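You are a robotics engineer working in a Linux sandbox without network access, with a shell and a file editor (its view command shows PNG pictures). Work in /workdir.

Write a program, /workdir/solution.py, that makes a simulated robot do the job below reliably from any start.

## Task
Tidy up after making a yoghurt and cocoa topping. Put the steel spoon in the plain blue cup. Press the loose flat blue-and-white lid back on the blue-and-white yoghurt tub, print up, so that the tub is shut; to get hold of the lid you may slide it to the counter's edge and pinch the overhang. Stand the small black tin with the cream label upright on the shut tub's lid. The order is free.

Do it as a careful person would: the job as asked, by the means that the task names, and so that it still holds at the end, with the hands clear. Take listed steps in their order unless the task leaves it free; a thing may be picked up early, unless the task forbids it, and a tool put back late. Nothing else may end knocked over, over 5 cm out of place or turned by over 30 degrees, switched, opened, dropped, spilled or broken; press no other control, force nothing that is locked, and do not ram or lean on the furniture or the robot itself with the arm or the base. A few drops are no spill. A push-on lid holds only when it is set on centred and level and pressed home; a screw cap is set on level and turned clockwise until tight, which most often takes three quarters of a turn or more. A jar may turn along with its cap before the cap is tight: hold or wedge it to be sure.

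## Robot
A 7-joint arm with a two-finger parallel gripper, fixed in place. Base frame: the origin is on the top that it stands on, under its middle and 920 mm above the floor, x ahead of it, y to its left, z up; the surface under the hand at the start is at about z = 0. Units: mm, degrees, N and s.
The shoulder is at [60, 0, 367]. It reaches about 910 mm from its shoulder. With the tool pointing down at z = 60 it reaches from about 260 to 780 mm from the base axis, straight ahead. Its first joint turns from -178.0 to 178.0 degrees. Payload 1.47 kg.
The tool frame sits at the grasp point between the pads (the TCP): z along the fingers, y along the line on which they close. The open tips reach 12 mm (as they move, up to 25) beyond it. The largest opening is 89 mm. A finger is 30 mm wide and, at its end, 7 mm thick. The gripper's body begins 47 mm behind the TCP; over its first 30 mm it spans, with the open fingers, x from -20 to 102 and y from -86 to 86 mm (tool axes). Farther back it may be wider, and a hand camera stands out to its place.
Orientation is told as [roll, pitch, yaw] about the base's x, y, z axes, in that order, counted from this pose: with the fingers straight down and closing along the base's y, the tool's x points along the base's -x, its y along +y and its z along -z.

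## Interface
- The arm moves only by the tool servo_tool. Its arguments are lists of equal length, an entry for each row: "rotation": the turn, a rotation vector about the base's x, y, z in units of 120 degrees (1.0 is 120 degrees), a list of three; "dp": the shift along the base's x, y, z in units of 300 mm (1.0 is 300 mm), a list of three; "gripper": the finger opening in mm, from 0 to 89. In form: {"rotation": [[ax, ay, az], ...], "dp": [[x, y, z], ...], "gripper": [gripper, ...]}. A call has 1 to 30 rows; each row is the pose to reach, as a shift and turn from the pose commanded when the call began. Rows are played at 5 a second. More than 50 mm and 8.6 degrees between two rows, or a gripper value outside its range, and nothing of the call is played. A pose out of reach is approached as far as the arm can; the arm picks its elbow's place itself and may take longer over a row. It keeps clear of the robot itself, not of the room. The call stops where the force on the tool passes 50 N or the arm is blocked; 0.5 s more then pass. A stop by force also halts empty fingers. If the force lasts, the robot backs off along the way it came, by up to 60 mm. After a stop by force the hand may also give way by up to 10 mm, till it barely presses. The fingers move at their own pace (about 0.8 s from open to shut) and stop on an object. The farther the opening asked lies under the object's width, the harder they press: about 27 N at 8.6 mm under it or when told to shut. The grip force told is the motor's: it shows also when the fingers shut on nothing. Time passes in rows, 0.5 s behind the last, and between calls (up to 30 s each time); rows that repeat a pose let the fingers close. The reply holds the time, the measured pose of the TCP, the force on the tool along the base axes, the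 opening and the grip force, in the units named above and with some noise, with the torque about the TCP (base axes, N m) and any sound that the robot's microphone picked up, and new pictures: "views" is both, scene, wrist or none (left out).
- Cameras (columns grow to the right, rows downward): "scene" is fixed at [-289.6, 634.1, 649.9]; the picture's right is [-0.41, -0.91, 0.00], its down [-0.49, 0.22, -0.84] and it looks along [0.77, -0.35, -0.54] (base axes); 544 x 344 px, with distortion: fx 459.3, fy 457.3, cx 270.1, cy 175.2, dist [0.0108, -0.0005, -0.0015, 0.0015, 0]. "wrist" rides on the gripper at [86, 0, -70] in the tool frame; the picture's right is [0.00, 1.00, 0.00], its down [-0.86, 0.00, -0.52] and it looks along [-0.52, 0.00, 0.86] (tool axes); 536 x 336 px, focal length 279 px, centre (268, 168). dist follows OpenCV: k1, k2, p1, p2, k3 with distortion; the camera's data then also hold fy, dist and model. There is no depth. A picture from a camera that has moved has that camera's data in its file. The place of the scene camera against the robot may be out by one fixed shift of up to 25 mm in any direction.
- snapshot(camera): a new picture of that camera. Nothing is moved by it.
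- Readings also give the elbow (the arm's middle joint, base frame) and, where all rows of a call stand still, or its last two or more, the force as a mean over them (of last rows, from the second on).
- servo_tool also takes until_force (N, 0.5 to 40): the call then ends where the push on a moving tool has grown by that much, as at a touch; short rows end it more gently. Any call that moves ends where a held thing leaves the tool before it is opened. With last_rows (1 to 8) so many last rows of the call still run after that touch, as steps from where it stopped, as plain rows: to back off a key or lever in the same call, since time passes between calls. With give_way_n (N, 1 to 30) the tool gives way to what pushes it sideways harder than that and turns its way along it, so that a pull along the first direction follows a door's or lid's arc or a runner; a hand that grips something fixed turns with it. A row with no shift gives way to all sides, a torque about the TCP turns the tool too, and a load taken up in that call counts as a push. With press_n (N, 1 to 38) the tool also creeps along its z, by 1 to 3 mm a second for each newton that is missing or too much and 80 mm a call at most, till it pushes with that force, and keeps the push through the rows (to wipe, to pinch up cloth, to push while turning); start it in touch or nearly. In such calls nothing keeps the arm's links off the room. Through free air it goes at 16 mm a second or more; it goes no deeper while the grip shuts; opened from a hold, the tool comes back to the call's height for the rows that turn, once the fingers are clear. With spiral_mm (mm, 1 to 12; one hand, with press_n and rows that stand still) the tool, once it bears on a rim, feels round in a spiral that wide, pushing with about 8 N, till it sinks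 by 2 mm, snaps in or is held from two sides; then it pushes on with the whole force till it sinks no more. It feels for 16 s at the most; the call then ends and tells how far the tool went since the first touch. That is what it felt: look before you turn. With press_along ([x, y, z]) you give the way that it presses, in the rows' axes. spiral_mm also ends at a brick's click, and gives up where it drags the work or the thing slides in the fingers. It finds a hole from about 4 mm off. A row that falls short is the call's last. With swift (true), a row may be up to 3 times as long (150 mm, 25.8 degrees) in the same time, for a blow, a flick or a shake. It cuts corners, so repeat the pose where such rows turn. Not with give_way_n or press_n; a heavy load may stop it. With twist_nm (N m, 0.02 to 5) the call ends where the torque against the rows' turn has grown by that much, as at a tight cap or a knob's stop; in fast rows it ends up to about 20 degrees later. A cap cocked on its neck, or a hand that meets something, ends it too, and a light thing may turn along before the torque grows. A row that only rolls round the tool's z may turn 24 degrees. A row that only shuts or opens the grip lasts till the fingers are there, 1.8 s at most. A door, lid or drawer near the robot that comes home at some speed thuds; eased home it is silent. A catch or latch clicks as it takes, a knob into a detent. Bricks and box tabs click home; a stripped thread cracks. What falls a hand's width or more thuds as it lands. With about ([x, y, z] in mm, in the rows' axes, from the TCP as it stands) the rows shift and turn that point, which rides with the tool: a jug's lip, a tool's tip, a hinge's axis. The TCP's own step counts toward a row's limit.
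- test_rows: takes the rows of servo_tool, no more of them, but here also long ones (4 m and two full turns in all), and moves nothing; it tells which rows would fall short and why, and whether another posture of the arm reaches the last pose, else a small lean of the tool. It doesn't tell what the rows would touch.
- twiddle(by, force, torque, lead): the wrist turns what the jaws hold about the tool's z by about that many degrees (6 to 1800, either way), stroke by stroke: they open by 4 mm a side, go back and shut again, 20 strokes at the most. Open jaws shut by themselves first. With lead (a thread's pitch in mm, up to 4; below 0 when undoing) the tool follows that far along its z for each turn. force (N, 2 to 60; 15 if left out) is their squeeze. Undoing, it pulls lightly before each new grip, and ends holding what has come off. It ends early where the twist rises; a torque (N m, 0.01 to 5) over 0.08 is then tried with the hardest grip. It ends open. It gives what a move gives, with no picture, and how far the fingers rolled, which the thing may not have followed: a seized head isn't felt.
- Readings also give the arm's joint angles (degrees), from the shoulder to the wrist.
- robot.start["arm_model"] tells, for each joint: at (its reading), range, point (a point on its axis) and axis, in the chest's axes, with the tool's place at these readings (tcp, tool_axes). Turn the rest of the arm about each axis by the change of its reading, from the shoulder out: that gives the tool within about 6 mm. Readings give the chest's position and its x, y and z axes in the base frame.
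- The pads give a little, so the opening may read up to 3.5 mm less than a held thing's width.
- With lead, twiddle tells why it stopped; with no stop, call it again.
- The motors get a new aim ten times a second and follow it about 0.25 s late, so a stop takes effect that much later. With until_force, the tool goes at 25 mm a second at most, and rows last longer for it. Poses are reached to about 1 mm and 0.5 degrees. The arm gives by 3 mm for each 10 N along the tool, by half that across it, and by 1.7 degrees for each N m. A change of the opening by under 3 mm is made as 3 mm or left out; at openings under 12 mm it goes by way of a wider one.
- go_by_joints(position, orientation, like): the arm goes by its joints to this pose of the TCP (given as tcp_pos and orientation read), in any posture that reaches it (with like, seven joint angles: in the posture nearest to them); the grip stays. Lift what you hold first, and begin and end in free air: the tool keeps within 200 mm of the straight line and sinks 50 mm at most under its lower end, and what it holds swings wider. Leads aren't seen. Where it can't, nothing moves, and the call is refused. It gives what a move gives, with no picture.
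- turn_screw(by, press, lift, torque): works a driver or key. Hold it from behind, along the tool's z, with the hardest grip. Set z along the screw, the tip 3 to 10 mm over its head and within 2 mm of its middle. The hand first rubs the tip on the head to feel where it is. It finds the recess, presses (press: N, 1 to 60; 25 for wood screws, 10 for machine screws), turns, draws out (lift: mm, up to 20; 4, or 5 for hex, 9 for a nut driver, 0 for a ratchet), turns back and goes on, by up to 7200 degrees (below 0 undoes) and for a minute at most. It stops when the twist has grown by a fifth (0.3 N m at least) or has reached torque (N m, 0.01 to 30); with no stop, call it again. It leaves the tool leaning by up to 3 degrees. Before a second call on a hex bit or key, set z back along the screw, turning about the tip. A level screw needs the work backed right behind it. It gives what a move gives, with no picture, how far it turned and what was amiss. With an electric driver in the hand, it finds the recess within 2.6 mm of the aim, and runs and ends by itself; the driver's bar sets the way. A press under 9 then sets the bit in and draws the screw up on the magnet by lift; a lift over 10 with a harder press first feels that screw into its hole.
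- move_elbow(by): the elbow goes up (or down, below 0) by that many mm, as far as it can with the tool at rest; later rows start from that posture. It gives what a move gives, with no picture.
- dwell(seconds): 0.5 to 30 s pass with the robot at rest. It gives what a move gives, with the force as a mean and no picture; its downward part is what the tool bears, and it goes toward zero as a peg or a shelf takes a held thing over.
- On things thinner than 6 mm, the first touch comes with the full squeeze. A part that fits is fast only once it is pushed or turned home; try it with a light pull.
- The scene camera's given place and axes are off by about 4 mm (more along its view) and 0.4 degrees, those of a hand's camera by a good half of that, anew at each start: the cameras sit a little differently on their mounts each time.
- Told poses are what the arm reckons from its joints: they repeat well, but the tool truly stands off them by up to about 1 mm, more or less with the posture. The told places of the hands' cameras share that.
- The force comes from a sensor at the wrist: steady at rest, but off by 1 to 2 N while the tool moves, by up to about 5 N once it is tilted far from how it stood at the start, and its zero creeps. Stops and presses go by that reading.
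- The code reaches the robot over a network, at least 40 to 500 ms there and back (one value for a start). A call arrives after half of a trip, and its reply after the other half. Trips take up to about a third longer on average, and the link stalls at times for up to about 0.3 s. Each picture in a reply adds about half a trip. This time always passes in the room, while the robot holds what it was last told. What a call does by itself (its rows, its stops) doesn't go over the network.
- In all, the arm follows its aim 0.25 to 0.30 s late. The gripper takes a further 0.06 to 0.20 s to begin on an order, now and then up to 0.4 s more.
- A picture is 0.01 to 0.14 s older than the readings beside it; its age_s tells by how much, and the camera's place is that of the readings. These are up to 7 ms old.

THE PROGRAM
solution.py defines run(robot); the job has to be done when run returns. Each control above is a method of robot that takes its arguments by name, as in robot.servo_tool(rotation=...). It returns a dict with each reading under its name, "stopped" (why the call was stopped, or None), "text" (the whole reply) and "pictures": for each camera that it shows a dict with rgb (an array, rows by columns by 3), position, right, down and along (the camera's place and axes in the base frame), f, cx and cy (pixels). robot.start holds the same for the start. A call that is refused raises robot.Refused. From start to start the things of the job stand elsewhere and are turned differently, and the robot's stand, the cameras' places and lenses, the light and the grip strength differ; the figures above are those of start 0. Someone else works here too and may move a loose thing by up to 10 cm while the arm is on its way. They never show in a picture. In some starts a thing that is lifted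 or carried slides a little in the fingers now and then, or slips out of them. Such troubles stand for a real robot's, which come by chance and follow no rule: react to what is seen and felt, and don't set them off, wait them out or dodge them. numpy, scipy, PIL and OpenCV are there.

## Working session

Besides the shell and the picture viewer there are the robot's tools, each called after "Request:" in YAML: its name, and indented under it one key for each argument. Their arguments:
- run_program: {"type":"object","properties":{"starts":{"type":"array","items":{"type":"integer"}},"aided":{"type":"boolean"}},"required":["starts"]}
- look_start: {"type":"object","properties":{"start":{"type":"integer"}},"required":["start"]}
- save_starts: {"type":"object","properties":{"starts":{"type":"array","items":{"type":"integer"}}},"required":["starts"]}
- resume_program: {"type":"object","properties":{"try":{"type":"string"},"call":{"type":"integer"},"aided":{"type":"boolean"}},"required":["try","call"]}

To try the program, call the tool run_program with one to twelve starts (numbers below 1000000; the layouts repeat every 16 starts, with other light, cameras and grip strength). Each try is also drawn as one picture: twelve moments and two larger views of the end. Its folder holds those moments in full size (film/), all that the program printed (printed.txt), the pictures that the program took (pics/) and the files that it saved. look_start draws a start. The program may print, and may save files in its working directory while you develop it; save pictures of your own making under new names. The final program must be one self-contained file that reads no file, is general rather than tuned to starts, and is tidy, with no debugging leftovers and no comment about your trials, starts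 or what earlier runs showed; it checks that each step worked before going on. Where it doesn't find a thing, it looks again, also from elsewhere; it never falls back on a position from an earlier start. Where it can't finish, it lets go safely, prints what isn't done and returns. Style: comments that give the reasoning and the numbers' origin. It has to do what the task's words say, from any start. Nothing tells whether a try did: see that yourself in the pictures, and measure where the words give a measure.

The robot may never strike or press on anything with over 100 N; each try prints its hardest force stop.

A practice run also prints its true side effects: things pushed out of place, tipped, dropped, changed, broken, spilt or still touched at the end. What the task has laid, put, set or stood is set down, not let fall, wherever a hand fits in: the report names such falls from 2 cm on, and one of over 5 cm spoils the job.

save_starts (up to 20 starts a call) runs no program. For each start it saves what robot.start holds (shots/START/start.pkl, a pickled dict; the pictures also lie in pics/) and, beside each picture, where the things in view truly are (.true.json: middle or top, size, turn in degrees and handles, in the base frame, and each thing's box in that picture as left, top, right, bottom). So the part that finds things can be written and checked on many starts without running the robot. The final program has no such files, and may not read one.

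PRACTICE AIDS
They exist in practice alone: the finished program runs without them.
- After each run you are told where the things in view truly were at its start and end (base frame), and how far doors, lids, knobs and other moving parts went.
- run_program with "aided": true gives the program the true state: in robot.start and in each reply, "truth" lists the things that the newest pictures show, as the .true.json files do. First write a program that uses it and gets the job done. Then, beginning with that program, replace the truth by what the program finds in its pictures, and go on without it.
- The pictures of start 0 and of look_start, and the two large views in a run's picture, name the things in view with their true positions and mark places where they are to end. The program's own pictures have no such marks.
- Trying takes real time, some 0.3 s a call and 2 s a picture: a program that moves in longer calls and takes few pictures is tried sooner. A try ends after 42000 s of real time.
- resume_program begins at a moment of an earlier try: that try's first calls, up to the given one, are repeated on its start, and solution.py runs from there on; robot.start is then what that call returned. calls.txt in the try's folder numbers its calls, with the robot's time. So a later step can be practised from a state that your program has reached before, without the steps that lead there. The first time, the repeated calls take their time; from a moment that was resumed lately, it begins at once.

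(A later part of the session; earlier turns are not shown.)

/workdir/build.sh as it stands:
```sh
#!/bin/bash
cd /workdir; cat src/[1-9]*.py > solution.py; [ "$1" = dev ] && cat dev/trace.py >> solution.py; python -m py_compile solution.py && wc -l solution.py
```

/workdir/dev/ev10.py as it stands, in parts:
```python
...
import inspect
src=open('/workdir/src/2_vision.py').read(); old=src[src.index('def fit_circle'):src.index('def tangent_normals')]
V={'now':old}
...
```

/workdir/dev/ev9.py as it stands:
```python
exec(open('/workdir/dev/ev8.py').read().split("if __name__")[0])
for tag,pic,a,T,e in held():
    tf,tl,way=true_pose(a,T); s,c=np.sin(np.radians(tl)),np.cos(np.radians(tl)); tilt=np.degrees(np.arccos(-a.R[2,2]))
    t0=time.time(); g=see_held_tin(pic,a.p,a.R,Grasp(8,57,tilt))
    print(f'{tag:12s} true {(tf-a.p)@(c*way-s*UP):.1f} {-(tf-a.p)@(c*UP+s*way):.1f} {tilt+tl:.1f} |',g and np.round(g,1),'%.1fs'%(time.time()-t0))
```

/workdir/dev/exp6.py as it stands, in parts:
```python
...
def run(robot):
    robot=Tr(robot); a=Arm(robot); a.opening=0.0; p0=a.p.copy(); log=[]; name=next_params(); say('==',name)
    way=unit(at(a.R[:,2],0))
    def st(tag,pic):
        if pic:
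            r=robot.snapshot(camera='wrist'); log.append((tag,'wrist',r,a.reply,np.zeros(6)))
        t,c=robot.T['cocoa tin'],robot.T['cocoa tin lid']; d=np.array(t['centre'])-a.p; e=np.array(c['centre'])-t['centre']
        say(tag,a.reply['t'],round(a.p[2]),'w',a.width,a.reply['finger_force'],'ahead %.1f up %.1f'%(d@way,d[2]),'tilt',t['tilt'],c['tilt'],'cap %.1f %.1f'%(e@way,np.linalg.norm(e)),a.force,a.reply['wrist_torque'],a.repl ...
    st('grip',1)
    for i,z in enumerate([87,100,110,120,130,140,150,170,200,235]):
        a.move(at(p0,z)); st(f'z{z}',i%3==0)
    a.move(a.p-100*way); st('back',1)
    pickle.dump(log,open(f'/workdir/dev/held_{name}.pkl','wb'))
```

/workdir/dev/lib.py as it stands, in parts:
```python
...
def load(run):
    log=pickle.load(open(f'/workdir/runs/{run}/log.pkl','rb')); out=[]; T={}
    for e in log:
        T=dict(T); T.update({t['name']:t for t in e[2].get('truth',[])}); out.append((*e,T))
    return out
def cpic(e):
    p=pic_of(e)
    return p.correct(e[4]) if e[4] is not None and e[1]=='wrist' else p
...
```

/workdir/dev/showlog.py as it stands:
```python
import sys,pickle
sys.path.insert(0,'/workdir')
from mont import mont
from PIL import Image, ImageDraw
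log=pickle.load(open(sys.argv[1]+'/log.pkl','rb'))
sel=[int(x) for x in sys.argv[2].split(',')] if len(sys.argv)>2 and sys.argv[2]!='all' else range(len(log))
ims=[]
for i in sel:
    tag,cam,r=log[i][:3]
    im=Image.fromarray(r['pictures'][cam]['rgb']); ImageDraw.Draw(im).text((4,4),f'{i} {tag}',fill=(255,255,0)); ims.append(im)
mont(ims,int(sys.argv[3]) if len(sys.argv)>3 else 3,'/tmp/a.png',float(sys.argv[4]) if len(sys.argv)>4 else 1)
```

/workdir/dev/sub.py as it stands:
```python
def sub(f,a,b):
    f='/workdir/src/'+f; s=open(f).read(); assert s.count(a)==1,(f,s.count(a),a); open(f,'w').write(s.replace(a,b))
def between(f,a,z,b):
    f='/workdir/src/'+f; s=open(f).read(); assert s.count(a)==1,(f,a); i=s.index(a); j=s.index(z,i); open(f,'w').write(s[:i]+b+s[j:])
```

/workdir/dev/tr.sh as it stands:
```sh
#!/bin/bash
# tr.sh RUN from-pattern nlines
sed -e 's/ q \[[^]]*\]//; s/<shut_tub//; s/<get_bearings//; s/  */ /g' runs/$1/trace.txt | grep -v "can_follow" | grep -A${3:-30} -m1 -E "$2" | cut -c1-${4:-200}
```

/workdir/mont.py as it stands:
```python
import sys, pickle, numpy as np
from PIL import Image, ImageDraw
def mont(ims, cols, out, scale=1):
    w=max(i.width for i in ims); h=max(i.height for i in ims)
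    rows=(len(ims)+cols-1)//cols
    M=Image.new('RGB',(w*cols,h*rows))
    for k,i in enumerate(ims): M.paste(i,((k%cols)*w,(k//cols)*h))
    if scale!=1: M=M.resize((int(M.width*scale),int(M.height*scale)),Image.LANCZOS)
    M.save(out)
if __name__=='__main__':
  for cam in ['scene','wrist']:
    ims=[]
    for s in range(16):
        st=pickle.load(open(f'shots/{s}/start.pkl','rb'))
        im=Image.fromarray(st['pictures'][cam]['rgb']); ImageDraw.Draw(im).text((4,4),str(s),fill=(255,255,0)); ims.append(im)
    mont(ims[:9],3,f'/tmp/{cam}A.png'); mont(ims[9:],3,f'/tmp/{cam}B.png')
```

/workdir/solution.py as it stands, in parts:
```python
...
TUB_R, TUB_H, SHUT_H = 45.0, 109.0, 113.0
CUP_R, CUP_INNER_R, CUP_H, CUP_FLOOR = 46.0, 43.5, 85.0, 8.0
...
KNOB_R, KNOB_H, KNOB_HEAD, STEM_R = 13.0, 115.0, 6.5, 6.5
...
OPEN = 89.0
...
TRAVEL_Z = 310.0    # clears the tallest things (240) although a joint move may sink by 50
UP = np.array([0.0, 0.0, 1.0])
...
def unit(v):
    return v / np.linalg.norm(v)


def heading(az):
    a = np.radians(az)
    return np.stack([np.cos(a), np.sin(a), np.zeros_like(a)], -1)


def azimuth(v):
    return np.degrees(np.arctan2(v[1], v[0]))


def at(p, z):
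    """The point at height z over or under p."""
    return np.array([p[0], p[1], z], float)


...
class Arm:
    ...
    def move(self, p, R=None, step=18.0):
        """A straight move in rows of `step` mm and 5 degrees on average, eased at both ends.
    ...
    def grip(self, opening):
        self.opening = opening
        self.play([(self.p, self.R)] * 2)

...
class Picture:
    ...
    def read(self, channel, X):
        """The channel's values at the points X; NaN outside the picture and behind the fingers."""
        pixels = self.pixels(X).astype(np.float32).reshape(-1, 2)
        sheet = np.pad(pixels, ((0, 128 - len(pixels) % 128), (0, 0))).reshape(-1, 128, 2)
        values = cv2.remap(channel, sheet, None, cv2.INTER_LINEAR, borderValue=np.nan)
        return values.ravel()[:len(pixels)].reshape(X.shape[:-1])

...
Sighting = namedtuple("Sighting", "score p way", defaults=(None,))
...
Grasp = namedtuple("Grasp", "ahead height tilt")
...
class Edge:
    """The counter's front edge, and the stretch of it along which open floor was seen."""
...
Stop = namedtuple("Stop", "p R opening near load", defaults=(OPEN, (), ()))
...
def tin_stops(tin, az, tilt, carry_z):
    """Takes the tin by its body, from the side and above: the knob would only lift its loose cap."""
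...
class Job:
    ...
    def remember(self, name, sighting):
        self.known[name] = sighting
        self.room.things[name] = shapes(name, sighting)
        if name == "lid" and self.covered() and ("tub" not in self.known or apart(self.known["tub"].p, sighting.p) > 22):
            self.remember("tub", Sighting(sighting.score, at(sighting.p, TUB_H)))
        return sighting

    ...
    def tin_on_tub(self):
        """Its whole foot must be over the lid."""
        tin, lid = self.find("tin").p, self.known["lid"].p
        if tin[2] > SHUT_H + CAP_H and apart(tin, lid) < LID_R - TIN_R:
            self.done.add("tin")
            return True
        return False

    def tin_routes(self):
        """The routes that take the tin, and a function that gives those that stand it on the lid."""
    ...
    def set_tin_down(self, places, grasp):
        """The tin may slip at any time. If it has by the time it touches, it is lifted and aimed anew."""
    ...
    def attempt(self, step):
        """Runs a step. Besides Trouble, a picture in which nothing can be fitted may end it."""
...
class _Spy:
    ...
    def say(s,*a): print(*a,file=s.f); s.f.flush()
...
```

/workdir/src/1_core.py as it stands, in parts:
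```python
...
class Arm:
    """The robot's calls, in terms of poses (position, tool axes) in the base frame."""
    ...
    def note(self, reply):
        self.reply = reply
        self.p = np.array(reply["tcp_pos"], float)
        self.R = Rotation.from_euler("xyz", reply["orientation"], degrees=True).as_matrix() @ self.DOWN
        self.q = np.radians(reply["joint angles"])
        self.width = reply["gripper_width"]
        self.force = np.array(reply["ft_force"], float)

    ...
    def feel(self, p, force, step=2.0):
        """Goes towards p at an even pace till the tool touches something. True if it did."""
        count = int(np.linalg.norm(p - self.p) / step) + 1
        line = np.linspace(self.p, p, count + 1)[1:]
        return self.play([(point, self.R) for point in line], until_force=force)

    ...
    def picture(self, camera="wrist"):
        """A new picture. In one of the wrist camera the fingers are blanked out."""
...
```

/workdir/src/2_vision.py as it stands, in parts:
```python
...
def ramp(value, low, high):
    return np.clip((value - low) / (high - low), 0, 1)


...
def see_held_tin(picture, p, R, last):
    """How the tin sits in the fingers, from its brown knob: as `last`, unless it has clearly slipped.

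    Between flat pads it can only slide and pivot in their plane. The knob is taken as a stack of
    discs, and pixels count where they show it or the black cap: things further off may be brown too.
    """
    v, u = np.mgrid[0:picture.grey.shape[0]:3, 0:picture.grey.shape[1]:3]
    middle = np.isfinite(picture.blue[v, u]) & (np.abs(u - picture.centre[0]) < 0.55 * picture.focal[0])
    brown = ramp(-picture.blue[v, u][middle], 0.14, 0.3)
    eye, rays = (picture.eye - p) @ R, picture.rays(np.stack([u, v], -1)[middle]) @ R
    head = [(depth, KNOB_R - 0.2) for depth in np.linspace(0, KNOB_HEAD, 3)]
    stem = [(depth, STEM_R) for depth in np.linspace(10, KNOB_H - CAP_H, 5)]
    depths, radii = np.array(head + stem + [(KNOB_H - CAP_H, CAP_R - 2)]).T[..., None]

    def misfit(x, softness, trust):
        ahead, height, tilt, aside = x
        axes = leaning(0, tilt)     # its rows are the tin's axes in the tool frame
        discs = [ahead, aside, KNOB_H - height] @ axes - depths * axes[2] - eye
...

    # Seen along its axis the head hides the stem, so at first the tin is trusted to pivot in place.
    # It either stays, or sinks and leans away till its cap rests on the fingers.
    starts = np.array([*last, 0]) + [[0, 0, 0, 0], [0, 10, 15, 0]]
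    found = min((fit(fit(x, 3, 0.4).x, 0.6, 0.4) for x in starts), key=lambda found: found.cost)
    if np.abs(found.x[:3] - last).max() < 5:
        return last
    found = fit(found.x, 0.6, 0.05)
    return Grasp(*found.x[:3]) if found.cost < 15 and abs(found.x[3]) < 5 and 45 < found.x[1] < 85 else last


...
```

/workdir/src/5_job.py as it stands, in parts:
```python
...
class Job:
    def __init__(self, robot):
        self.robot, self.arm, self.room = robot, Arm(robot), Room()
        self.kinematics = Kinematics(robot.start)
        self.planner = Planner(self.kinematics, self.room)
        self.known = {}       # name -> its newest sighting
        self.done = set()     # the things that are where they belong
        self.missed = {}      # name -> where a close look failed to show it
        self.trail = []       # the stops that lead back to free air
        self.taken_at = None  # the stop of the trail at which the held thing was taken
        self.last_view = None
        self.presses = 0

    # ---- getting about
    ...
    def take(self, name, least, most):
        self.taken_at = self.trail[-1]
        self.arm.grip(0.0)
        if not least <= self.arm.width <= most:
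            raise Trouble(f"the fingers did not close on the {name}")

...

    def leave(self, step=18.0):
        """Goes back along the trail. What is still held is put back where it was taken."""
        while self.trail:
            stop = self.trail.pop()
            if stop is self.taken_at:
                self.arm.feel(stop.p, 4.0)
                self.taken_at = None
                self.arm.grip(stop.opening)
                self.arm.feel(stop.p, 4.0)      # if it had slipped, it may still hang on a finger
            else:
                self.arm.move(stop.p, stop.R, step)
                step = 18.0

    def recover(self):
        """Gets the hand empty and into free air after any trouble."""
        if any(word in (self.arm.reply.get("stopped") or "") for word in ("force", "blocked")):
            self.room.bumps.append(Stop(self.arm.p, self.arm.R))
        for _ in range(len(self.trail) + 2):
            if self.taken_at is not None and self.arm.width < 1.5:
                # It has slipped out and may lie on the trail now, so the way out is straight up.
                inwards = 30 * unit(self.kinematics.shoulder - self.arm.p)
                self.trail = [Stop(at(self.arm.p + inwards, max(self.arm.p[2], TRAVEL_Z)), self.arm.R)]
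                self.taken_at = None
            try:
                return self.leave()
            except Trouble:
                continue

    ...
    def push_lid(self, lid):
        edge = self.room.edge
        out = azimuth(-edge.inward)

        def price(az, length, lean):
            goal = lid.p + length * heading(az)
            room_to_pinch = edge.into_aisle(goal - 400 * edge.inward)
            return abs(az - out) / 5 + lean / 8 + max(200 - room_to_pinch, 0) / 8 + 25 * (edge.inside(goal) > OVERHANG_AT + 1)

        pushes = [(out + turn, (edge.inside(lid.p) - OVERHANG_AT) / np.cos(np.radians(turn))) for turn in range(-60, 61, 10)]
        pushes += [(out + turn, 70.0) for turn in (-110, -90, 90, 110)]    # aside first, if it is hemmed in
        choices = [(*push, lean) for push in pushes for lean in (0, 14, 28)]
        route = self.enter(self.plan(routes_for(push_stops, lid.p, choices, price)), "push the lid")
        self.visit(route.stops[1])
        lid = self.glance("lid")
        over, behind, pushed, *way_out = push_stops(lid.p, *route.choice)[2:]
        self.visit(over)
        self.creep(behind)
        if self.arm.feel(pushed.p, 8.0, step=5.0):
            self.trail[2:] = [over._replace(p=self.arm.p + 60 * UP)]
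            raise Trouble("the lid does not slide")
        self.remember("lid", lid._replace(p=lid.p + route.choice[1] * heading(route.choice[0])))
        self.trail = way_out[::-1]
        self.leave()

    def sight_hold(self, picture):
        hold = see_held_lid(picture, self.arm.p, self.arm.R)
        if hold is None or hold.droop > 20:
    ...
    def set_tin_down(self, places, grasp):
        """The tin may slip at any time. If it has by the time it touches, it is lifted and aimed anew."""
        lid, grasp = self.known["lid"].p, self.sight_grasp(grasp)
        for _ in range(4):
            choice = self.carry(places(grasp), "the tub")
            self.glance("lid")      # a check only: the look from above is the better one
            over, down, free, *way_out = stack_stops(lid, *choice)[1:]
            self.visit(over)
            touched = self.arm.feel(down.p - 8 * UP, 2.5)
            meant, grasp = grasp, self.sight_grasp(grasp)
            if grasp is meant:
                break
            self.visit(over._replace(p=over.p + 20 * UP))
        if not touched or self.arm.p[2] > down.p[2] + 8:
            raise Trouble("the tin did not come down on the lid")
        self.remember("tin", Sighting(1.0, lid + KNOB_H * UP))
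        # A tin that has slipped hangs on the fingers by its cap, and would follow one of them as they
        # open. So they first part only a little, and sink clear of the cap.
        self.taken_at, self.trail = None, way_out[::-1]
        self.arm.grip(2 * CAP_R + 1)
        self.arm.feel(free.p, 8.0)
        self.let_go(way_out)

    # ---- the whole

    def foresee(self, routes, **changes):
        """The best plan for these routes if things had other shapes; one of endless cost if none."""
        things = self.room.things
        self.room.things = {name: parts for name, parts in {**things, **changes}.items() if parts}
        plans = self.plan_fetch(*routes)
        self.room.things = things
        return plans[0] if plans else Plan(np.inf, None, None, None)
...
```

View /tmp/a.png

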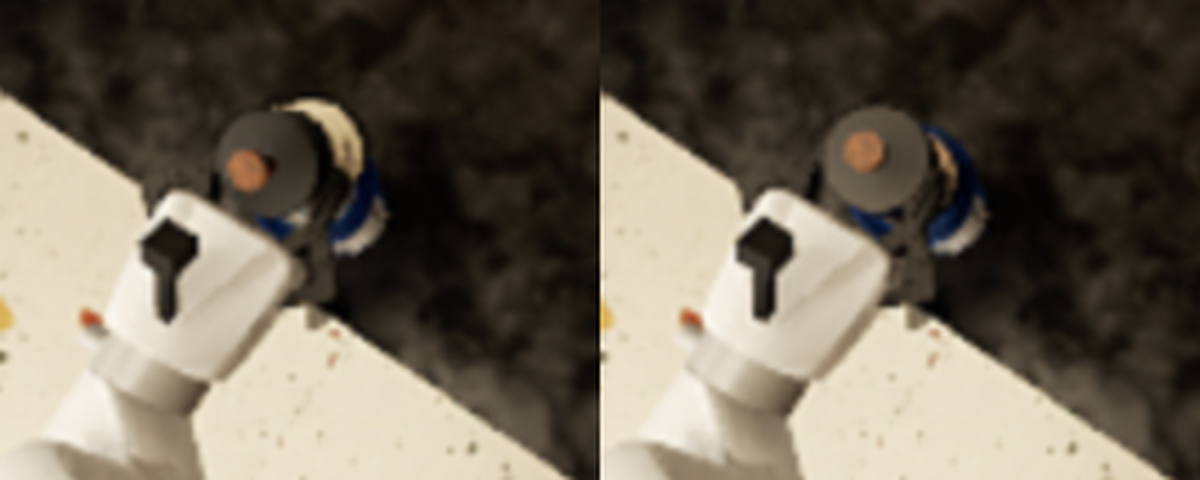

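```bash
cd /workdir; cat > dev/exp7.py <<'E'
import pickle
def _run0(robot):
    job=Job(robot); a=job.arm; a.opening=0.0
    i=int(open('/workdir/dev/exp7.i').read()); open('/workdir/dev/exp7.i','w').write(str(i+1))
    n,*trials=open('/workdir/dev/exp7.txt').read().split('\n')[i].split()
    d,a.camera_error,P=pickle.load(open(f'/workdir/dev/state_{n}.pkl','rb')); job.room.edge=Edge.__new__(Edge); job.room.edge.__dict__=d
    job.remember('lid',Sighting(1,at(P['lid'],SHUT_H),UP)); job.remember('cup',Sighting(1,at(P['cup'],CUP_H))); job.done={'lid'}
    az,tilt=azimuth(a.R[:,2]),np.degrees(np.arccos(-a.R[2,2])); tin=at(a.p+8*heading(az),KNOB_H); job.remember('tin',Sighting(1,tin))
    stops=tin_stops(tin,az,tilt,245); job.trail=stops[:4]; job.taken_at=stops[3]; picks,places=job.tin_routes()
    def slip():
        a.grip(71.0); a.grip(0.0)
    job.visit(stops[4]); slip(); job.visit(stops[5]); del job.room.things['tin']
    job.attempt(lambda: job.set_tin_down(partial(places,az,tilt,245),Grasp(8,57,tilt)))
    print(job.tin_on_tub())
    for trial in trials:
        want,when=trial.split(','); robot.say('=== trial',trial)
        job.done={'lid'}; tot,tr,vis=job.tin_on_tub,job.tin_routes,job.visit; count=[0]
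        def once(): job.tin_on_tub=tot; return False
        def routes():
            picks,places=tr(); return [p for p in picks if p.choice[1]==int(want)],places
        def visit(*ss):
            for s in ss:
                vis(s)
                if job.taken_at is not None:
                    count[0]+=1
                    if count[0]==int(when): slip()
        job.tin_on_tub,job.tin_routes,job.visit=once,routes,visit
        job.attempt(job.stand_tin); print(trial,job.done, job.known['tin'].p.round(1))
        job.tin_routes,job.visit=tr,vis
E
printf "57 66,4 54,1 42,1\n62 60,4 48,1 36,1\n60 60,1 54,4 48,4\n" > dev/exp7.txt; echo 0 > dev/exp7.i; ./build.sh dev; cat dev/exp7.py >> solution.py
cat > dev/tt.sh <<'E'
#!/bin/bash
dev/tr.sh $1 "^1 " 400 330 | sed 's/<set_tin_down//; s/<stand_tin//; s/stopped in row.*much/T/; s/ t [0-9.]* / /; s/ yaw [-0-9.]*//g; s/cocoa tin lid/cap/; s/cocoa tin/tin/' | grep -v "seen cup\|seen spoon\|seen tub\|PIC [0-9]* *$\|jump" | cut -c1-190
E
chmod +x dev/tt.sh
```

```text
1695 solution.py
```

Request:
resume_program:
  try: "051_start57"
  call: 147
  aided: true

```text
start 57: the program ran to its end; ended at 458 s after 54 calls; force stops 0; side effects: none; picture: runs/062_start57/film.png
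truly, at the start (base frame, mm): cupping spoon middle [513.0, -1.0, 7.0], turned 3.0 degrees; bean cup middle [690.0, -188.0, 43.0], turned -3.0 degrees; dairy tub middle [738.0, 272.0, 55.0], turned 55.0 degrees; cocoa tin middle [890.0, -107.0, 43.0], turned -44.0 degrees; lid middle [635.0, 168.0, 5.0], turned -135.0 degrees; kettle lid middle [529.0, -342.0, 215.0], turned to -0.0 degrees (shut 0.0, open 82.0); kettle middle [516.0, -367.0, 114.0], turned -115.0 degrees; kettle switch middle [419.0, -348.0, 38.0], turned to -0.0 degrees (shut 0.0, open 14.0); kettle base middle [530.0, -339.0, 12.0], turned -115.0 degrees; coffee box middle [769.0, -291.0, 85.0], turned -143.0 degrees
truly, at the end (base frame, mm): cupping spoon middle [691.0, -220.0, 73.0], turned 85.0 degrees; bean cup middle [690.0, -188.0, 43.0], turned -3.0 degrees; dairy tub middle [738.0, 272.0, 55.0], turned 55.0 degrees; cocoa tin middle [724.0, 283.0, 155.0], turned -14.0 degrees; lid middle [738.0, 272.0, 108.0], turned -118.0 degrees; cocoa tin lid middle [724.0, 283.0, 213.0], turned -14.0 degrees
truly, parts that move: kettle lid turns from 0 (shut) to 82 (open) degrees: -0 at the start, -0 to -0 on the way, -0 at the end; kettle switch turns from 0 (shut) to 14 (open) degrees: -0 at the start, -0 to -0 on the way, -0 at the end
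True
stand_tin: the tin did not come down on the lid
66,4 {'lid'} [738.9 270.4 228. ]
stand_tin: the tin has been moved
54,1 {'lid'} [724.5 285.  228. ]
stand_tin: there is no clear way to the tin
42,1 {'lid'} [724.5 285.  228. ]
```

```bash
cd /workdir; dev/tt.sh 062_start57 | grep -E "grasp|===|slip|grip|feel|RECOV|plans|seen tin"
```

```text
2 grip<slip [883.8, -100.2, 86.5] F [0.0, 0.2, 2.2] w 73.2 [tin [ 887 -107 56] tilt 3] [cap [ 891 -107 113] tilt 3]
3 grip<slip [884.0, -100.3, 86.0] F [-0.1, 0.0, 2.3] w 73.2 [tin [ 887 -107 55] tilt 4] [cap [ 891 -107 113] tilt 4]
5 sight_grasp PIC 0 [cap [875 -96 272] tilt 3]
 grasp [ 6. 71.9 68.8]
10 feel [734.4, 275.9, 187.1] F [-0.2, 0.2, 3.2] w 73.2 T [tin [739 268 156] tilt 2] [cap [740 270 214] tilt 2]
 grasp [ 6. 71.9 68.8]
 seen tin [738. 272. 228.] 1.00 err [-1. 4.]
12 grip [733.1, 276.0, 186.9] F [-0.6, -0.3, 2.4] w 74.9 [tin [739 268 156] tilt 0] [cap [739 269 213] tilt 0]
13 feel [734.2, 275.9, 170.6] F [-0.1, -0.2, 2.5] w 74.9 [tin [739 269 155] tilt 0]
14 grip<let_go [734.1, 275.8, 170.3] F [-0.1, -0.1, 2.7] w 88.8 
 seen tin [739.7 270.8 228. ] 1.00 err [0.7 1.8]
=== trial 66,4
 plans the tin [(39.1, [-32.0, 66.0, 245.0]), (39.4, [-22.0, 66.0, 245.0]), (39.5, [-42.0, 66.0, 245.0]), (39.7, [-42.0, 66.0, 245.0])] [ 40. 45. -4. 84. -80. 58. 122.] cam [ 0.1 0.05 -4.58 
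20 grip [636.4, 334.2, 310.1] F [-0.1, 0.1, 2.3] w 83.5 
 seen tin [739.3 270.7 228. ] 0.88 err [0.3 1.7]
 seen tin [738.9 270.4 228. ] 0.88 err [-0.1 1.4]
26 feel<creep [732.4, 275.2, 169.7] F [-0.1, 0.2, 2.5] w 83.5 
27 grip<take [732.2, 275.4, 170.0] F [-0.2, -0.3, 2.7] w 70.1 [tin [740 269 156] tilt 0] [cap [740 270 213] tilt 0]
30 sight_grasp PIC 6 [tin [722 279 230] tilt 0] [cap [722 279 288] tilt 0]
 grasp [ 8. 57. 66.]
35 grip<slip<visit [732.1, 279.7, 220.0] F [-0.3, -0.1, 1.4] w 71.5 [tin [730 278 191] tilt 11] [cap [740 271 248] tilt 11]
36 grip<slip<visit [732.1, 279.7, 219.7] F [-0.1, 0.0, 2.2] w 71.5 [tin [731 278 191] tilt 11]
37 feel [732.7, 279.7, 190.1] F [0.1, -0.3, 2.7] w 71.5 T [tin [731 278 161] tilt 11] [cap [741 271 218] tilt 11]
 grasp [ 8. 57. 66.]
 RECOVER <run_path>.Trouble: the tin did not come down on the lid
43 feel<leave<recover [732.4, 274.7, 190.3] F [0.0, 0.2, 2.7] w 71.3 T a [tin [731 273 161] tilt 12] [cap [742 268 218] tilt 12]
44 grip<leave<recover [732.4, 274.7, 190.3] F [-0.2, 0.0, 2.4] w 84.0 [tin [728 282 155] tilt 0] [cap [728 282 213] tilt 0]
45 feel<leave<recover [732.6, 275.2, 188.5] F [-0.3, 0.2, 2.4] w 84.0 T a 
=== trial 54,1
 plans the tin [(14.3, [-22.0, 54.0, 245.0]), (14.6, [-12.0, 54.0, 245.0]), (15.6, [-22.0, 54.0, 290.0]), (15.8, [58.0, 54.0, 245.0])] [ 34. 38. -3. 91. -75. 40. 110.] cam [ 0.1 0.05 -4.58 0
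 seen tin [724.5 285. 228. ] 1.00 err [0.5 2. ]
 RECOVER <run_path>.Trouble: the tin has been moved
=== trial 42,1
 plans the tin [] cam [ 0.1 0.05 -4.58 0.19 -0.03 -0.04]
 RECOVER <run_path>.Trouble: there is no clear way to the tin
```

```bash
cd /workdir; grep PIC runs/062_start57/trace.txt | cut -c1-80; cat > /tmp/t.py <<'E'
exec(open('/workdir/dev/lib.py').read())
L=load('062_start57'); e=L[8]; a=Arm.__new__(Arm); a.note(e[3])
ls=least_squares
def least_squares(*x,**k):
    f=ls(*x,**k); print(f.x.round(1),round(f.cost,1),f.nfev); return f
print(see_held_tin(cpic(e),a.p,a.R,Grasp(8,57,66)))
E
python /tmp/t.py;  python dev/showlog.py runs/062_start57 2,8 2 1.4
```

```text
5 sight_grasp<set_tin_down PIC 0  [cocoa tin lid [875 -96 272] tilt 3 yaw -43.0]
8 glance<set_tin_down PIC 1  [cocoa tin [577 183 214] tilt 2 yaw -48.0]
11 sight_grasp<set_tin_down PIC 2 
18 view<find<tin_on_tub PIC 3 
23 glance<stand_tin PIC 4 
25 glance<stand_tin PIC 5 
30 sight_grasp<set_tin_down<stand_tin PIC 6  [cocoa tin [722 279 230] tilt 0 yaw
33 glance<set_tin_down<stand_tin PIC 7 
38 sight_grasp<set_tin_down<stand_tin PIC 8 
52 glance<stand_tin PIC 9 
[ 9.  80.9 80.3  0.6] 25.3 25
[ 4.4 70.2 75.6  0.3] 17.6 25
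[ 9.  80.9 80.4  0.6] 25.3 25
[ 4.4 70.1 75.6  0.3] 17.6 25
[ 3.2 68.7 76.2  0.3] 15.7 8
Grasp(ahead=8, height=57, tilt=66)
```

View /tmp/a.png

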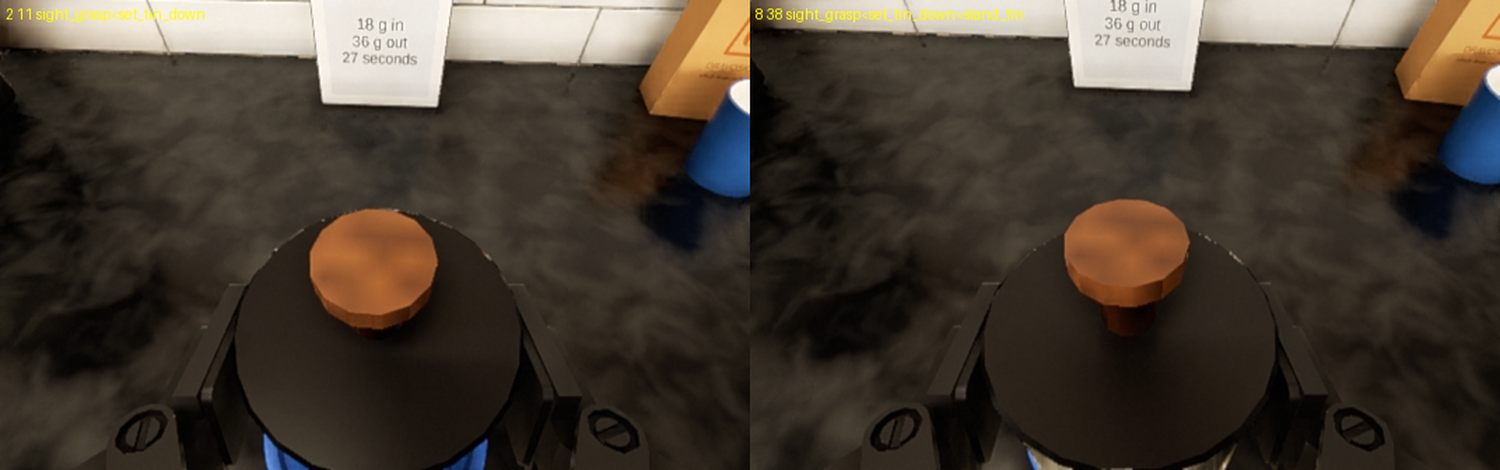

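```bash
cd /workdir; cat > /tmp/t.py <<'E'
exec(open('/workdir/dev/lib.py').read())
L=load('062_start57'); ims=[]
for i in (2,8):
    e=L[i]; pic=cpic(e); b=np.nan_to_num(-pic.blue[130:260,210:330]); ims.append(np.clip(b*400,0,255)); 
    print(np.round(b[30:115:6,62],2), np.round(b[98,30:95:4],2))
cv2.imwrite('/tmp/a.png',cv2.resize(np.hstack(ims).astype(np.uint8),None,fx=4,fy=4,interpolation=cv2.INTER_NEAREST))
E
python /tmp/t.py
```

```text
[0.41 0.39 0.39 0.41 0.43 0.44 0.45 0.45 0.45 0.45 0.44 0.54 0.51 0.1
 0.13] [0.3  0.42 0.52 0.52 0.52 0.53 0.53 0.53 0.53 0.53 0.51 0.49 0.41 0.33
 0.12 0.11 0.14]
[0.36 0.38 0.4  0.42 0.43 0.42 0.42 0.41 0.53 0.54 0.41 0.27 0.35 0.34
 0.11] [0.14 0.16 0.14 0.3  0.44 0.47 0.41 0.35 0.29 0.23 0.24 0.24 0.19 0.13
 0.16 0.15 0.15]
```

View /tmp/a.png

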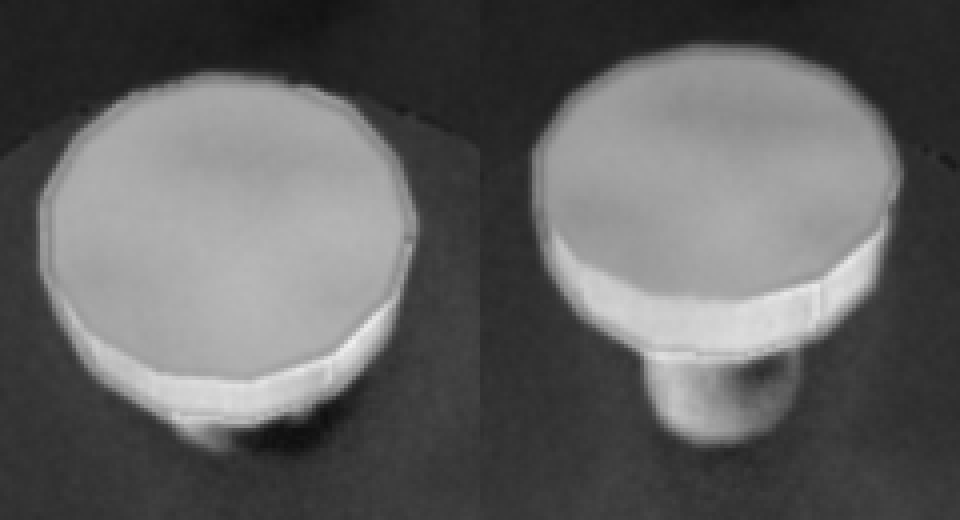

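```bash
cd /workdir; python - <<'E'
exec(open('dev/sub.py').read())
sub('2_vision.py','''    brown = ramp(-picture.blue[v, u][middle], 0.14, 0.3)
''','''    black = np.median(picture.blue[v, u][middle & (v > picture.centre[1])])     # the cap fills most of that
    brown = ramp(black - picture.blue[v, u][middle], 0.05, 0.17)
''')
sub('2_vision.py','found.cost < 15','found.cost < 25')
between('5_job.py','''        # A tin that has slipped hangs''','    # ---- the whole','''        self.trail = way_out[::-1]
        self.release(free)
        self.leave()

''')
sub('5_job.py','''                self.taken_at = None
                self.arm.grip(stop.opening)
                self.arm.feel(stop.p, 4.0)      # if it had slipped, it may still hang on a finger
''','''                self.release(stop)
''')
sub('5_job.py','''    def leave(self, step=18.0):''','''    def release(self, stop):
        """Parts the fingers a little, and sinks them to the stop before they open.

        A tin that has slipped hangs on them by its cap, and would follow one of them as they open.
        """
        self.taken_at = None
        self.arm.grip(self.arm.width + 6)
        self.arm.feel(stop.p, 6.0)
        self.arm.grip(stop.opening)

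    def leave(self, step=18.0):''')
E
python dev/ev9.py; cat > /tmp/t.py <<'E'
exec(open('/workdir/dev/lib.py').read())
ls=least_squares; F=[]
def least_squares(*x,**k):
    f=ls(*x,**k); F.append(f); return f
for r in sys.argv[1:]:
  for d in sorted(glob.glob(f'/workdir/runs/{r}_*')):
    for i,e in enumerate(load(os.path.basename(d))):
      if 'sight_grasp' in e[0]:
        a=Arm.__new__(Arm); a.note(e[3]); F.clear(); tilt=np.degrees(np.arccos(-a.R[2,2])); T=e[5]
        g=see_held_tin(cpic(e),a.p,a.R,Grasp(8,57,tilt)); c=np.array(T['cocoa tin lid']['centre'])
        print(d[-11:],i,'tilt %.0f lean %s capz %.0f'%(tilt,T['cocoa tin lid']['tilt'],c[2]-a.p[2]),np.round(g,1),[(f.x.round(1).tolist(),round(f.cost)) for f in F[1:4:2]+F[4:]])
E
cp /tmp/t.py dev/ev11.py; python dev/ev11.py 055 062
```

```text
57grip       true 8.8 57.0 65.9 | [ 8.  57.  65.9] 1.6s
57z87        true 9.1 57.0 65.8 | [ 8.  57.  65.8] 1.5s
57z120       true 3.7 68.5 88.9 | [ 6.  74.5 92.9] 2.5s
57z150       true 3.7 69.0 88.9 | [ 6.2 74.8 93. ] 1.5s
57z235       true 3.8 69.6 88.9 | [ 2.5 70.2 89.5] 1.7s
57back       true 3.8 69.7 88.9 | [ 2.2 70.4 89.7] 2.2s
60grip       true 9.6 57.1 59.6 | [ 8.  57.  59.6] 1.4s
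60z87        true 9.5 57.5 59.8 | [ 8.  57.  59.8] 1.6s
60z120       true 8.2 57.8 59.9 | [ 8.  57.  59.9] 1.5s
60z150       true 3.7 69.4 81.9 | [ 3.7 69.9 81.1] 2.4s
60z235       true 3.9 69.3 81.9 | [ 3.3 69.4 81.8] 2.5s
60back       true 3.4 69.3 81.9 | [ 3.9 69.1 80.8] 2.9s
62grip       true 7.4 55.8 66.1 | [ 8.  57.  66.1] 1.3s
62z87        true 8.1 56.2 66.0 | [ 8. 57. 66.] 1.3s
62z120       true 13.5 70.4 88.0 | [  8.2  68.9 108.1] 2.0s
62z150       true 13.4 70.3 88.0 | [13.7 69.5 88.2] 1.9s
62z235       true 14.0 69.5 88.0 | [14.5 69.4 88.2] 1.7s
62back       true 14.3 70.1 88.1 | [14.1 69.6 88.3] 1.6s
055_start57 35 tilt 66 lean 0 capz 43 [ 8.  57.  66.1] [([7.9, 56.0, 65.8, -0.3], 7), ([7.9, 56.0, 65.8, -0.3], 7)]
055_start57 37 tilt 66 lean 0 capz 43 [ 8.  57.  66.2] [([7.5, 55.3, 65.3, 0.1], 7), ([7.5, 55.3, 65.3, 0.1], 7)]
055_start60 45 tilt 54 lean 0 capz 43 [ 8. 57. 54.] [([8.0, 56.2, 54.4, -1.3], 10), ([8.0, 56.2, 54.4, -1.3], 10)]
055_start60 47 tilt 54 lean 0 capz 42 [ 8.  57.  54.1] [([8.6, 56.7, 54.8, -0.7], 10), ([8.6, 56.7, 54.8, -0.7], 10)]
055_start62 37 tilt 66 lean 0 capz 43 [ 8. 57. 66.] [([8.9, 56.3, 65.2, -0.5], 11), ([8.9, 56.3, 65.2, -0.5], 11)]
055_start62 39 tilt 66 lean 0 capz 43 [ 8. 57. 66.] [([6.8, 55.7, 65.7, -0.6], 7), ([6.8, 55.7, 65.7, -0.6], 7)]
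062_start57 0 tilt 66 lean 3 capz 26 [ 6.7 72.5 68.4] [([6.7, 72.5, 68.3, 0.6], 6), ([6.7, 72.5, 68.3, 0.6], 6), ([6.7, 72.5, 68.4, 0.6], 6)]
062_start57 2 tilt 69 lean 2 capz 27 [ 7.4 70.5 66.4] [([7.5, 70.6, 66.3, 0.7], 7), ([7.5, 70.6, 66.3, 0.7], 7), ([7.4, 70.5, 66.4, 0.7], 7)]
062_start57 6 tilt 66 lean 0 capz 43 [ 8. 57. 66.] [([6.8, 55.4, 65.6, 0.2], 6), ([6.8, 55.4, 65.6, 0.2], 6)]
062_start57 8 tilt 66 lean 11 capz 28 [ 4.  69.5 76.1] [([4.6, 69.8, 75.4, 0.3], 9), ([4.6, 69.8, 75.4, 0.3], 9), ([4.0, 69.5, 76.1, 0.3], 8)]
```

```bash
cd /workdir; python - <<'E'
exec(open('dev/sub.py').read())
sub('2_vision.py','''    return Grasp(*found.x[:3]) if found.cost < 25 and abs(found.x[3]) < 5 and 45 < found.x[1] < 85 else last
''','''    ahead, height, tilt, aside = found.x
    return Grasp(ahead, height, tilt) if found.cost < 16 and abs(aside) < 5 and 45 < height < 85 and tilt < 97 else last
''')
E
sed -i 's/a.grip(71.0); a.grip(0.0)/a.grip(70.2); a.grip(0.0)/' dev/exp7.py
printf "62 60,4 48,1 36,1\n60 60,1 54,4 42,4\n" > dev/exp7.txt; echo 0 > dev/exp7.i; ./build.sh dev; cat dev/exp7.py >> solution.py
```

```text
1702 solution.py
```

Request:
resume_program:
  try: "051_start62"
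  call: 139
  aided: true

```text
start 62: the program ran to its end; ended at 427 s after 64 calls; force stops 0; side effects: cocoa tin tipped; cocoa tin/cap on the floor; cocoa tin/cap was dropped, not set down; picture: runs/063_start62/film.png
truly, at the start (base frame, mm): cupping spoon middle [611.0, 34.0, 7.0], turned 55.0 degrees; bean cup middle [776.0, 46.0, 43.0], turned 51.0 degrees; dairy tub middle [837.0, 262.0, 55.0], turned 136.0 degrees; cocoa tin middle [728.0, -163.0, 43.0], turned -25.0 degrees; lid middle [696.0, 229.0, 5.0], turned -135.0 degrees
truly, at the end (base frame, mm): cupping spoon middle [534.0, 51.0, 7.0], turned 82.0 degrees; bean cup middle [776.0, 46.0, 43.0], turned 51.0 degrees; dairy tub middle [837.0, 261.0, 55.0], turned 136.0 degrees; lid middle [681.0, 234.0, 5.0], turned -32.0 degrees; recipe block middle [1047.0, -14.0, 95.0], turned -135.0 degrees
truly, parts that move: kettle lid turns from 0 (shut) to 82 (open) degrees: -0 at the start, -0 to -0 on the way, -0 at the end; kettle switch turns from 0 (shut) to 14 (open) degrees: -0 at the start, -0 to -0 on the way, -0 at the end
True
stand_tin: the tin did not come down on the lid
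60,4 {'lid'} [839.3 262.  228. ]
stand_tin: the tin is not where it was
48,1 {'lid'} [839.3 262.  228. ]
stand_tin: the fingers did not close on the tin
36,1 {'lid'} [839.3 262.  228. ]
```

Request:
resume_program:
  try: "051_start60"
  call: 152
  aided: true

```text
start 60: the program crashed; ended at 387 s after 4 calls; force stops 0; side effects: cocoa tin tipped; picture: runs/064_start60/film.png
truly, at the start (base frame, mm): cupping spoon middle [351.0, -428.0, 7.0], turned 90.0 degrees; bean cup middle [499.0, -252.0, 43.0], turned -80.0 degrees; dairy tub middle [190.0, -195.0, 55.0], turned 121.0 degrees; cocoa tin middle [480.0, -2.0, 43.0], turned 103.0 degrees; lid middle [236.0, -334.0, 5.0], turned -45.0 degrees; cocoa tin lid middle [480.0, -2.0, 100.0], turned 103.0 degrees; coffee box middle [695.0, -200.0, 85.0], turned -53.0 degrees; recipe block middle [368.0, 127.0, 95.0], turned -45.0 degrees; kettle lid middle [746.0, -441.0, 215.0], turned to -0.0 degrees (shut 0.0, open 82.0)
truly, at the end (base frame, mm): cupping spoon middle [355.0, -428.0, 7.0], turned 91.0 degrees; bean cup middle [499.0, -252.0, 43.0], turned -80.0 degrees; cocoa tin middle [492.0, 60.0, 36.0], turned -164.0 degrees; lid middle [190.0, -195.0, 108.0], turned -39.0 degrees; cocoa tin lid middle [474.0, 115.0, 37.0], turned -164.0 degrees; recipe block middle [366.0, 128.0, 95.0], turned -45.0 degrees; coffee box middle [695.0, -200.0, 85.0], turned -53.0 degrees
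truly, parts that move: kettle lid turns from 0 (shut) to 82 (open) degrees: -0 at the start, -0 to -0 on the way, -0 at the end
Traceback (most recent call last):
  File "solution.py", line 1700, in run
    _run0(spy)
    ~~~~~^^^^^
  File "solution.py", line 1714, in _run0
    job.visit(stops[4]); slip(); job.visit(stops[5]); del job.room.things['tin']
                                 ~~~~~~~~~^^^^^^^^^^
  File "solution.py", line 1127, in visit
    self.arm.move(stop.p, stop.R)
    ~~~~~~~~~~~~~^^^^^^^^^^^^^^^^
  File "solution.py", line 142, in move
    self.play([blend(here, goal, share) for share in shares])
    ~~~~~~~~~^^^^^^^^^^^^^^^^^^^^^^^^^^^^^^^^^^^^^^^^^^^^^^^^
  File "solution.py", line 128, in play
    raise Trouble(why)
<run_path>.Trouble: stopped in row 7: the held thing left the tool; the commanded pose is now the measured one
```

```bash
cd /workdir; for r in 063_start62 064_start60; do dev/tt.sh $r | grep -E "grasp \[|===|slip|release|feel |RECOV|find" | cut -c1-150; done
```

```text
2 grip<slip [723.5, -157.4, 86.6] F [0.8, 0.4, -0.4] w 73.6 [tin [ 723 -153 49] tilt 5] [cap [ 723 -158 107] tilt 5]
3 grip<slip [723.6, -157.3, 86.3] F [0.8, 0.4, -0.4] w 73.6 [tin [ 723 -153 49] tilt 4] [cap [ 723 -158 106] tilt 4]
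 grasp [-2.2 79. 71.2]
10 feel [839.8, 259.5, 195.0] F [1.3, 0.3, 0.4] w 73.6 T [tin [839 261 157] tilt 2] [cap [838 260 215] tilt 2]
 grasp [-2.2 79. 71.2]
12 grip<release [839.7, 259.5, 194.9] F [0.9, 0.4, 0.1] w 80.1 [tin [840 263 155] tilt 0] [cap [840 263 213] tilt 0]
13 feel<release [838.9, 260.2, 169.7] F [0.9, 0.4, 0.0] w 80.1 [tin [839 263 155] tilt 0] [cap [839 263 213] tilt 0]
14 grip<release [838.9, 260.1, 169.7] F [1.0, 0.4, 0.0] w 88.8 
=== trial 60,4
 grasp [ 8. 57. 60.]
35 grip<slip<visit [830.1, 256.9, 220.5] F [0.5, 0.2, 0.2] w 70.3 [tin [817 247 155] tilt 0] [cap [817 247 213] tilt 0]
36 grip<slip<visit [831.5, 258.4, 226.1] F [2.4, 1.3, 4.2] w 25.5 [tin [811 248 156] tilt 0] [cap [812 249 213] tilt 0]
37 feel [830.8, 258.2, 225.0] F [0.7, 0.3, -0.7] w 27.7 T a [tin [807 247 156] tilt 2] [cap [808 247 214] tilt 2]
 grasp [ 8. 57. 60.]
 RECOVER <run_path>.Trouble: the tin did not come down on the lid
44 grip<release<leave<recover [832.7, 259.7, 221.0] F [0.6, -0.1, 1.2] w 20.7 [tin [797 248 156] tilt 2] [lid [837 262 111] tilt 2] [cap [795 248 214]
45 feel<release<leave<recover [833.3, 259.6, 220.5] F [0.4, 0.0, 0.8] w 20.7 T a [tin [795 248 156] tilt 5] [lid [837 262 112] tilt 5] [cap [790 248 2
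46 grip<release<leave<recover [832.0, 260.1, 220.2] F [0.6, -0.1, 0.4] w 84.0 [tin [794 248 155] tilt 7] [lid [837 262 113] tilt 7] [cap [787 247 213]
=== trial 48,1
 RECOVER <run_path>.Trouble: the tin is not where it was
=== trial 36,1
 RECOVER <run_path>.Trouble: the fingers did not close on the tin
2 grip<slip [481.5, -11.1, 87.4] F [0.0, -0.6, 0.9] w 72.8 [cap [482 -3 100] tilt 0]
3 grip<slip [481.5, -11.1, 87.4] F [-0.2, -0.4, 0.9] w 72.8 
```

```bash
cd /workdir; python - <<'E'
exec(open('dev/sub.py').read())
sub('5_job.py','''            if self.taken_at is not None and self.arm.width < 1.5:
                # It has slipped out and may lie on the trail now, so the way out is straight up.
                inwards = 30 * unit(self.kinematics.shoulder - self.arm.p)
                self.trail = [Stop(at(self.arm.p + inwards, max(self.arm.p[2], TRAVEL_Z)), self.arm.R)]
                self.taken_at = None
            try:
                return self.leave()
''','''            try:
                if self.taken_at is not None and self.arm.width < max(self.taken_width - 20, 1.5):
                    # It has slipped out and may lie on the trail now, so the way out is straight up.
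                    inwards = 30 * unit(self.kinematics.shoulder - self.arm.p)
                    self.trail = [Stop(at(self.arm.p + inwards, max(self.arm.p[2], TRAVEL_Z)), self.arm.R)]
                    self.taken_at = None
                    if self.arm.width > 1.5:    # the fingers may be on the knob of the fallen tin
                        self.arm.grip(OPEN)
                return self.leave()
''')
sub('5_job.py','''        self.taken_at = self.trail[-1]
        self.arm.grip(0.0)
''','''        self.taken_at, self.taken_width = self.trail[-1], 0.0
        self.arm.grip(0.0)
        self.taken_width = self.arm.width
''')
sub('5_job.py','''        self.last_view = None
''','''        self.taken_width = 0.0
        self.last_view = None
''')
s=open('dev/exp7.py').read()
s=s.replace("        a.grip(70.2); a.grip(0.0)","""        p0=a.p.copy()
        for z in (13,23,33,43,53,63,83,113): a.move(p0+z*UP*(1 if p0[2]<100 else 0.4))""")
open('dev/exp7.py','w').write(s)
E
printf "57 66,1 66,1 60,1\n62 66,1 60,1 54,1\n60 60,1 54,4 42,4\n" > dev/exp7.txt; echo 0 > dev/exp7.i; ./build.sh dev; cat dev/exp7.py >> solution.py
```

```text
1706 solution.py
```

Request:
resume_program:
  try: "051_start57"
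  call: 147
  aided: true

```text
start 57: the program ran to its end; ended at 579 s after 123 calls; force stops 0; side effects: none; picture: runs/065_start57/film.png
truly, at the start (base frame, mm): cupping spoon middle [513.0, -1.0, 7.0], turned 3.0 degrees; bean cup middle [690.0, -188.0, 43.0], turned -3.0 degrees; dairy tub middle [738.0, 272.0, 55.0], turned 55.0 degrees; cocoa tin middle [890.0, -107.0, 43.0], turned -44.0 degrees; lid middle [635.0, 168.0, 5.0], turned -135.0 degrees; kettle lid middle [529.0, -342.0, 215.0], turned to -0.0 degrees (shut 0.0, open 82.0); kettle middle [516.0, -367.0, 114.0], turned -115.0 degrees; kettle switch middle [419.0, -348.0, 38.0], turned to -0.0 degrees (shut 0.0, open 14.0); kettle base middle [530.0, -339.0, 12.0], turned -115.0 degrees; coffee box middle [769.0, -291.0, 85.0], turned -143.0 degrees
truly, at the end (base frame, mm): cupping spoon middle [691.0, -220.0, 73.0], turned 85.0 degrees; bean cup middle [690.0, -188.0, 43.0], turned -3.0 degrees; dairy tub middle [738.0, 272.0, 55.0], turned 55.0 degrees; cocoa tin middle [740.0, 271.0, 155.0], turned -77.0 degrees; lid middle [738.0, 272.0, 108.0], turned -117.0 degrees; cocoa tin lid middle [740.0, 271.0, 213.0], turned -77.0 degrees
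truly, parts that move: kettle lid turns from 0 (shut) to 82 (open) degrees: -0 at the start, -0 to -0 on the way, -0 at the end; kettle switch turns from 0 (shut) to 14 (open) degrees: -0 at the start, -0 to -0 on the way, -0 at the end
True
66,1 {'tin', 'lid'} [737.3 275.5 228. ]
66,1 {'tin', 'lid'} [739.5 274.7 228. ]
60,1 {'tin', 'lid'} [739.8 273.2 228. ]
```

Request:
resume_program:
  try: "051_start62"
  call: 139
  aided: true

```text
start 62: the program ran to its end; ended at 535 s after 130 calls; force stops 0; side effects: none; picture: runs/066_start62/film.png
truly, at the start (base frame, mm): cupping spoon middle [611.0, 34.0, 7.0], turned 55.0 degrees; bean cup middle [776.0, 46.0, 43.0], turned 51.0 degrees; dairy tub middle [837.0, 262.0, 55.0], turned 136.0 degrees; cocoa tin middle [728.0, -163.0, 43.0], turned -25.0 degrees; lid middle [696.0, 229.0, 5.0], turned -135.0 degrees
truly, at the end (base frame, mm): cupping spoon middle [539.0, 57.0, 7.0], turned 85.0 degrees; bean cup middle [776.0, 46.0, 43.0], turned 51.0 degrees; cocoa tin lid middle [838.0, 260.0, 213.0], turned 26.0 degrees
truly, parts that move: kettle lid turns from 0 (shut) to 82 (open) degrees: -0 at the start, -0 to -0 on the way, -0 at the end; kettle switch turns from 0 (shut) to 14 (open) degrees: -0 at the start, -0 to -0 on the way, -0 at the end
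True
66,1 {'tin', 'lid'} [837.8 261.4 228. ]
60,1 {'tin', 'lid'} [838.3 261.3 228. ]
54,1 {'tin', 'lid'} [837.6 259.5 228. ]
```

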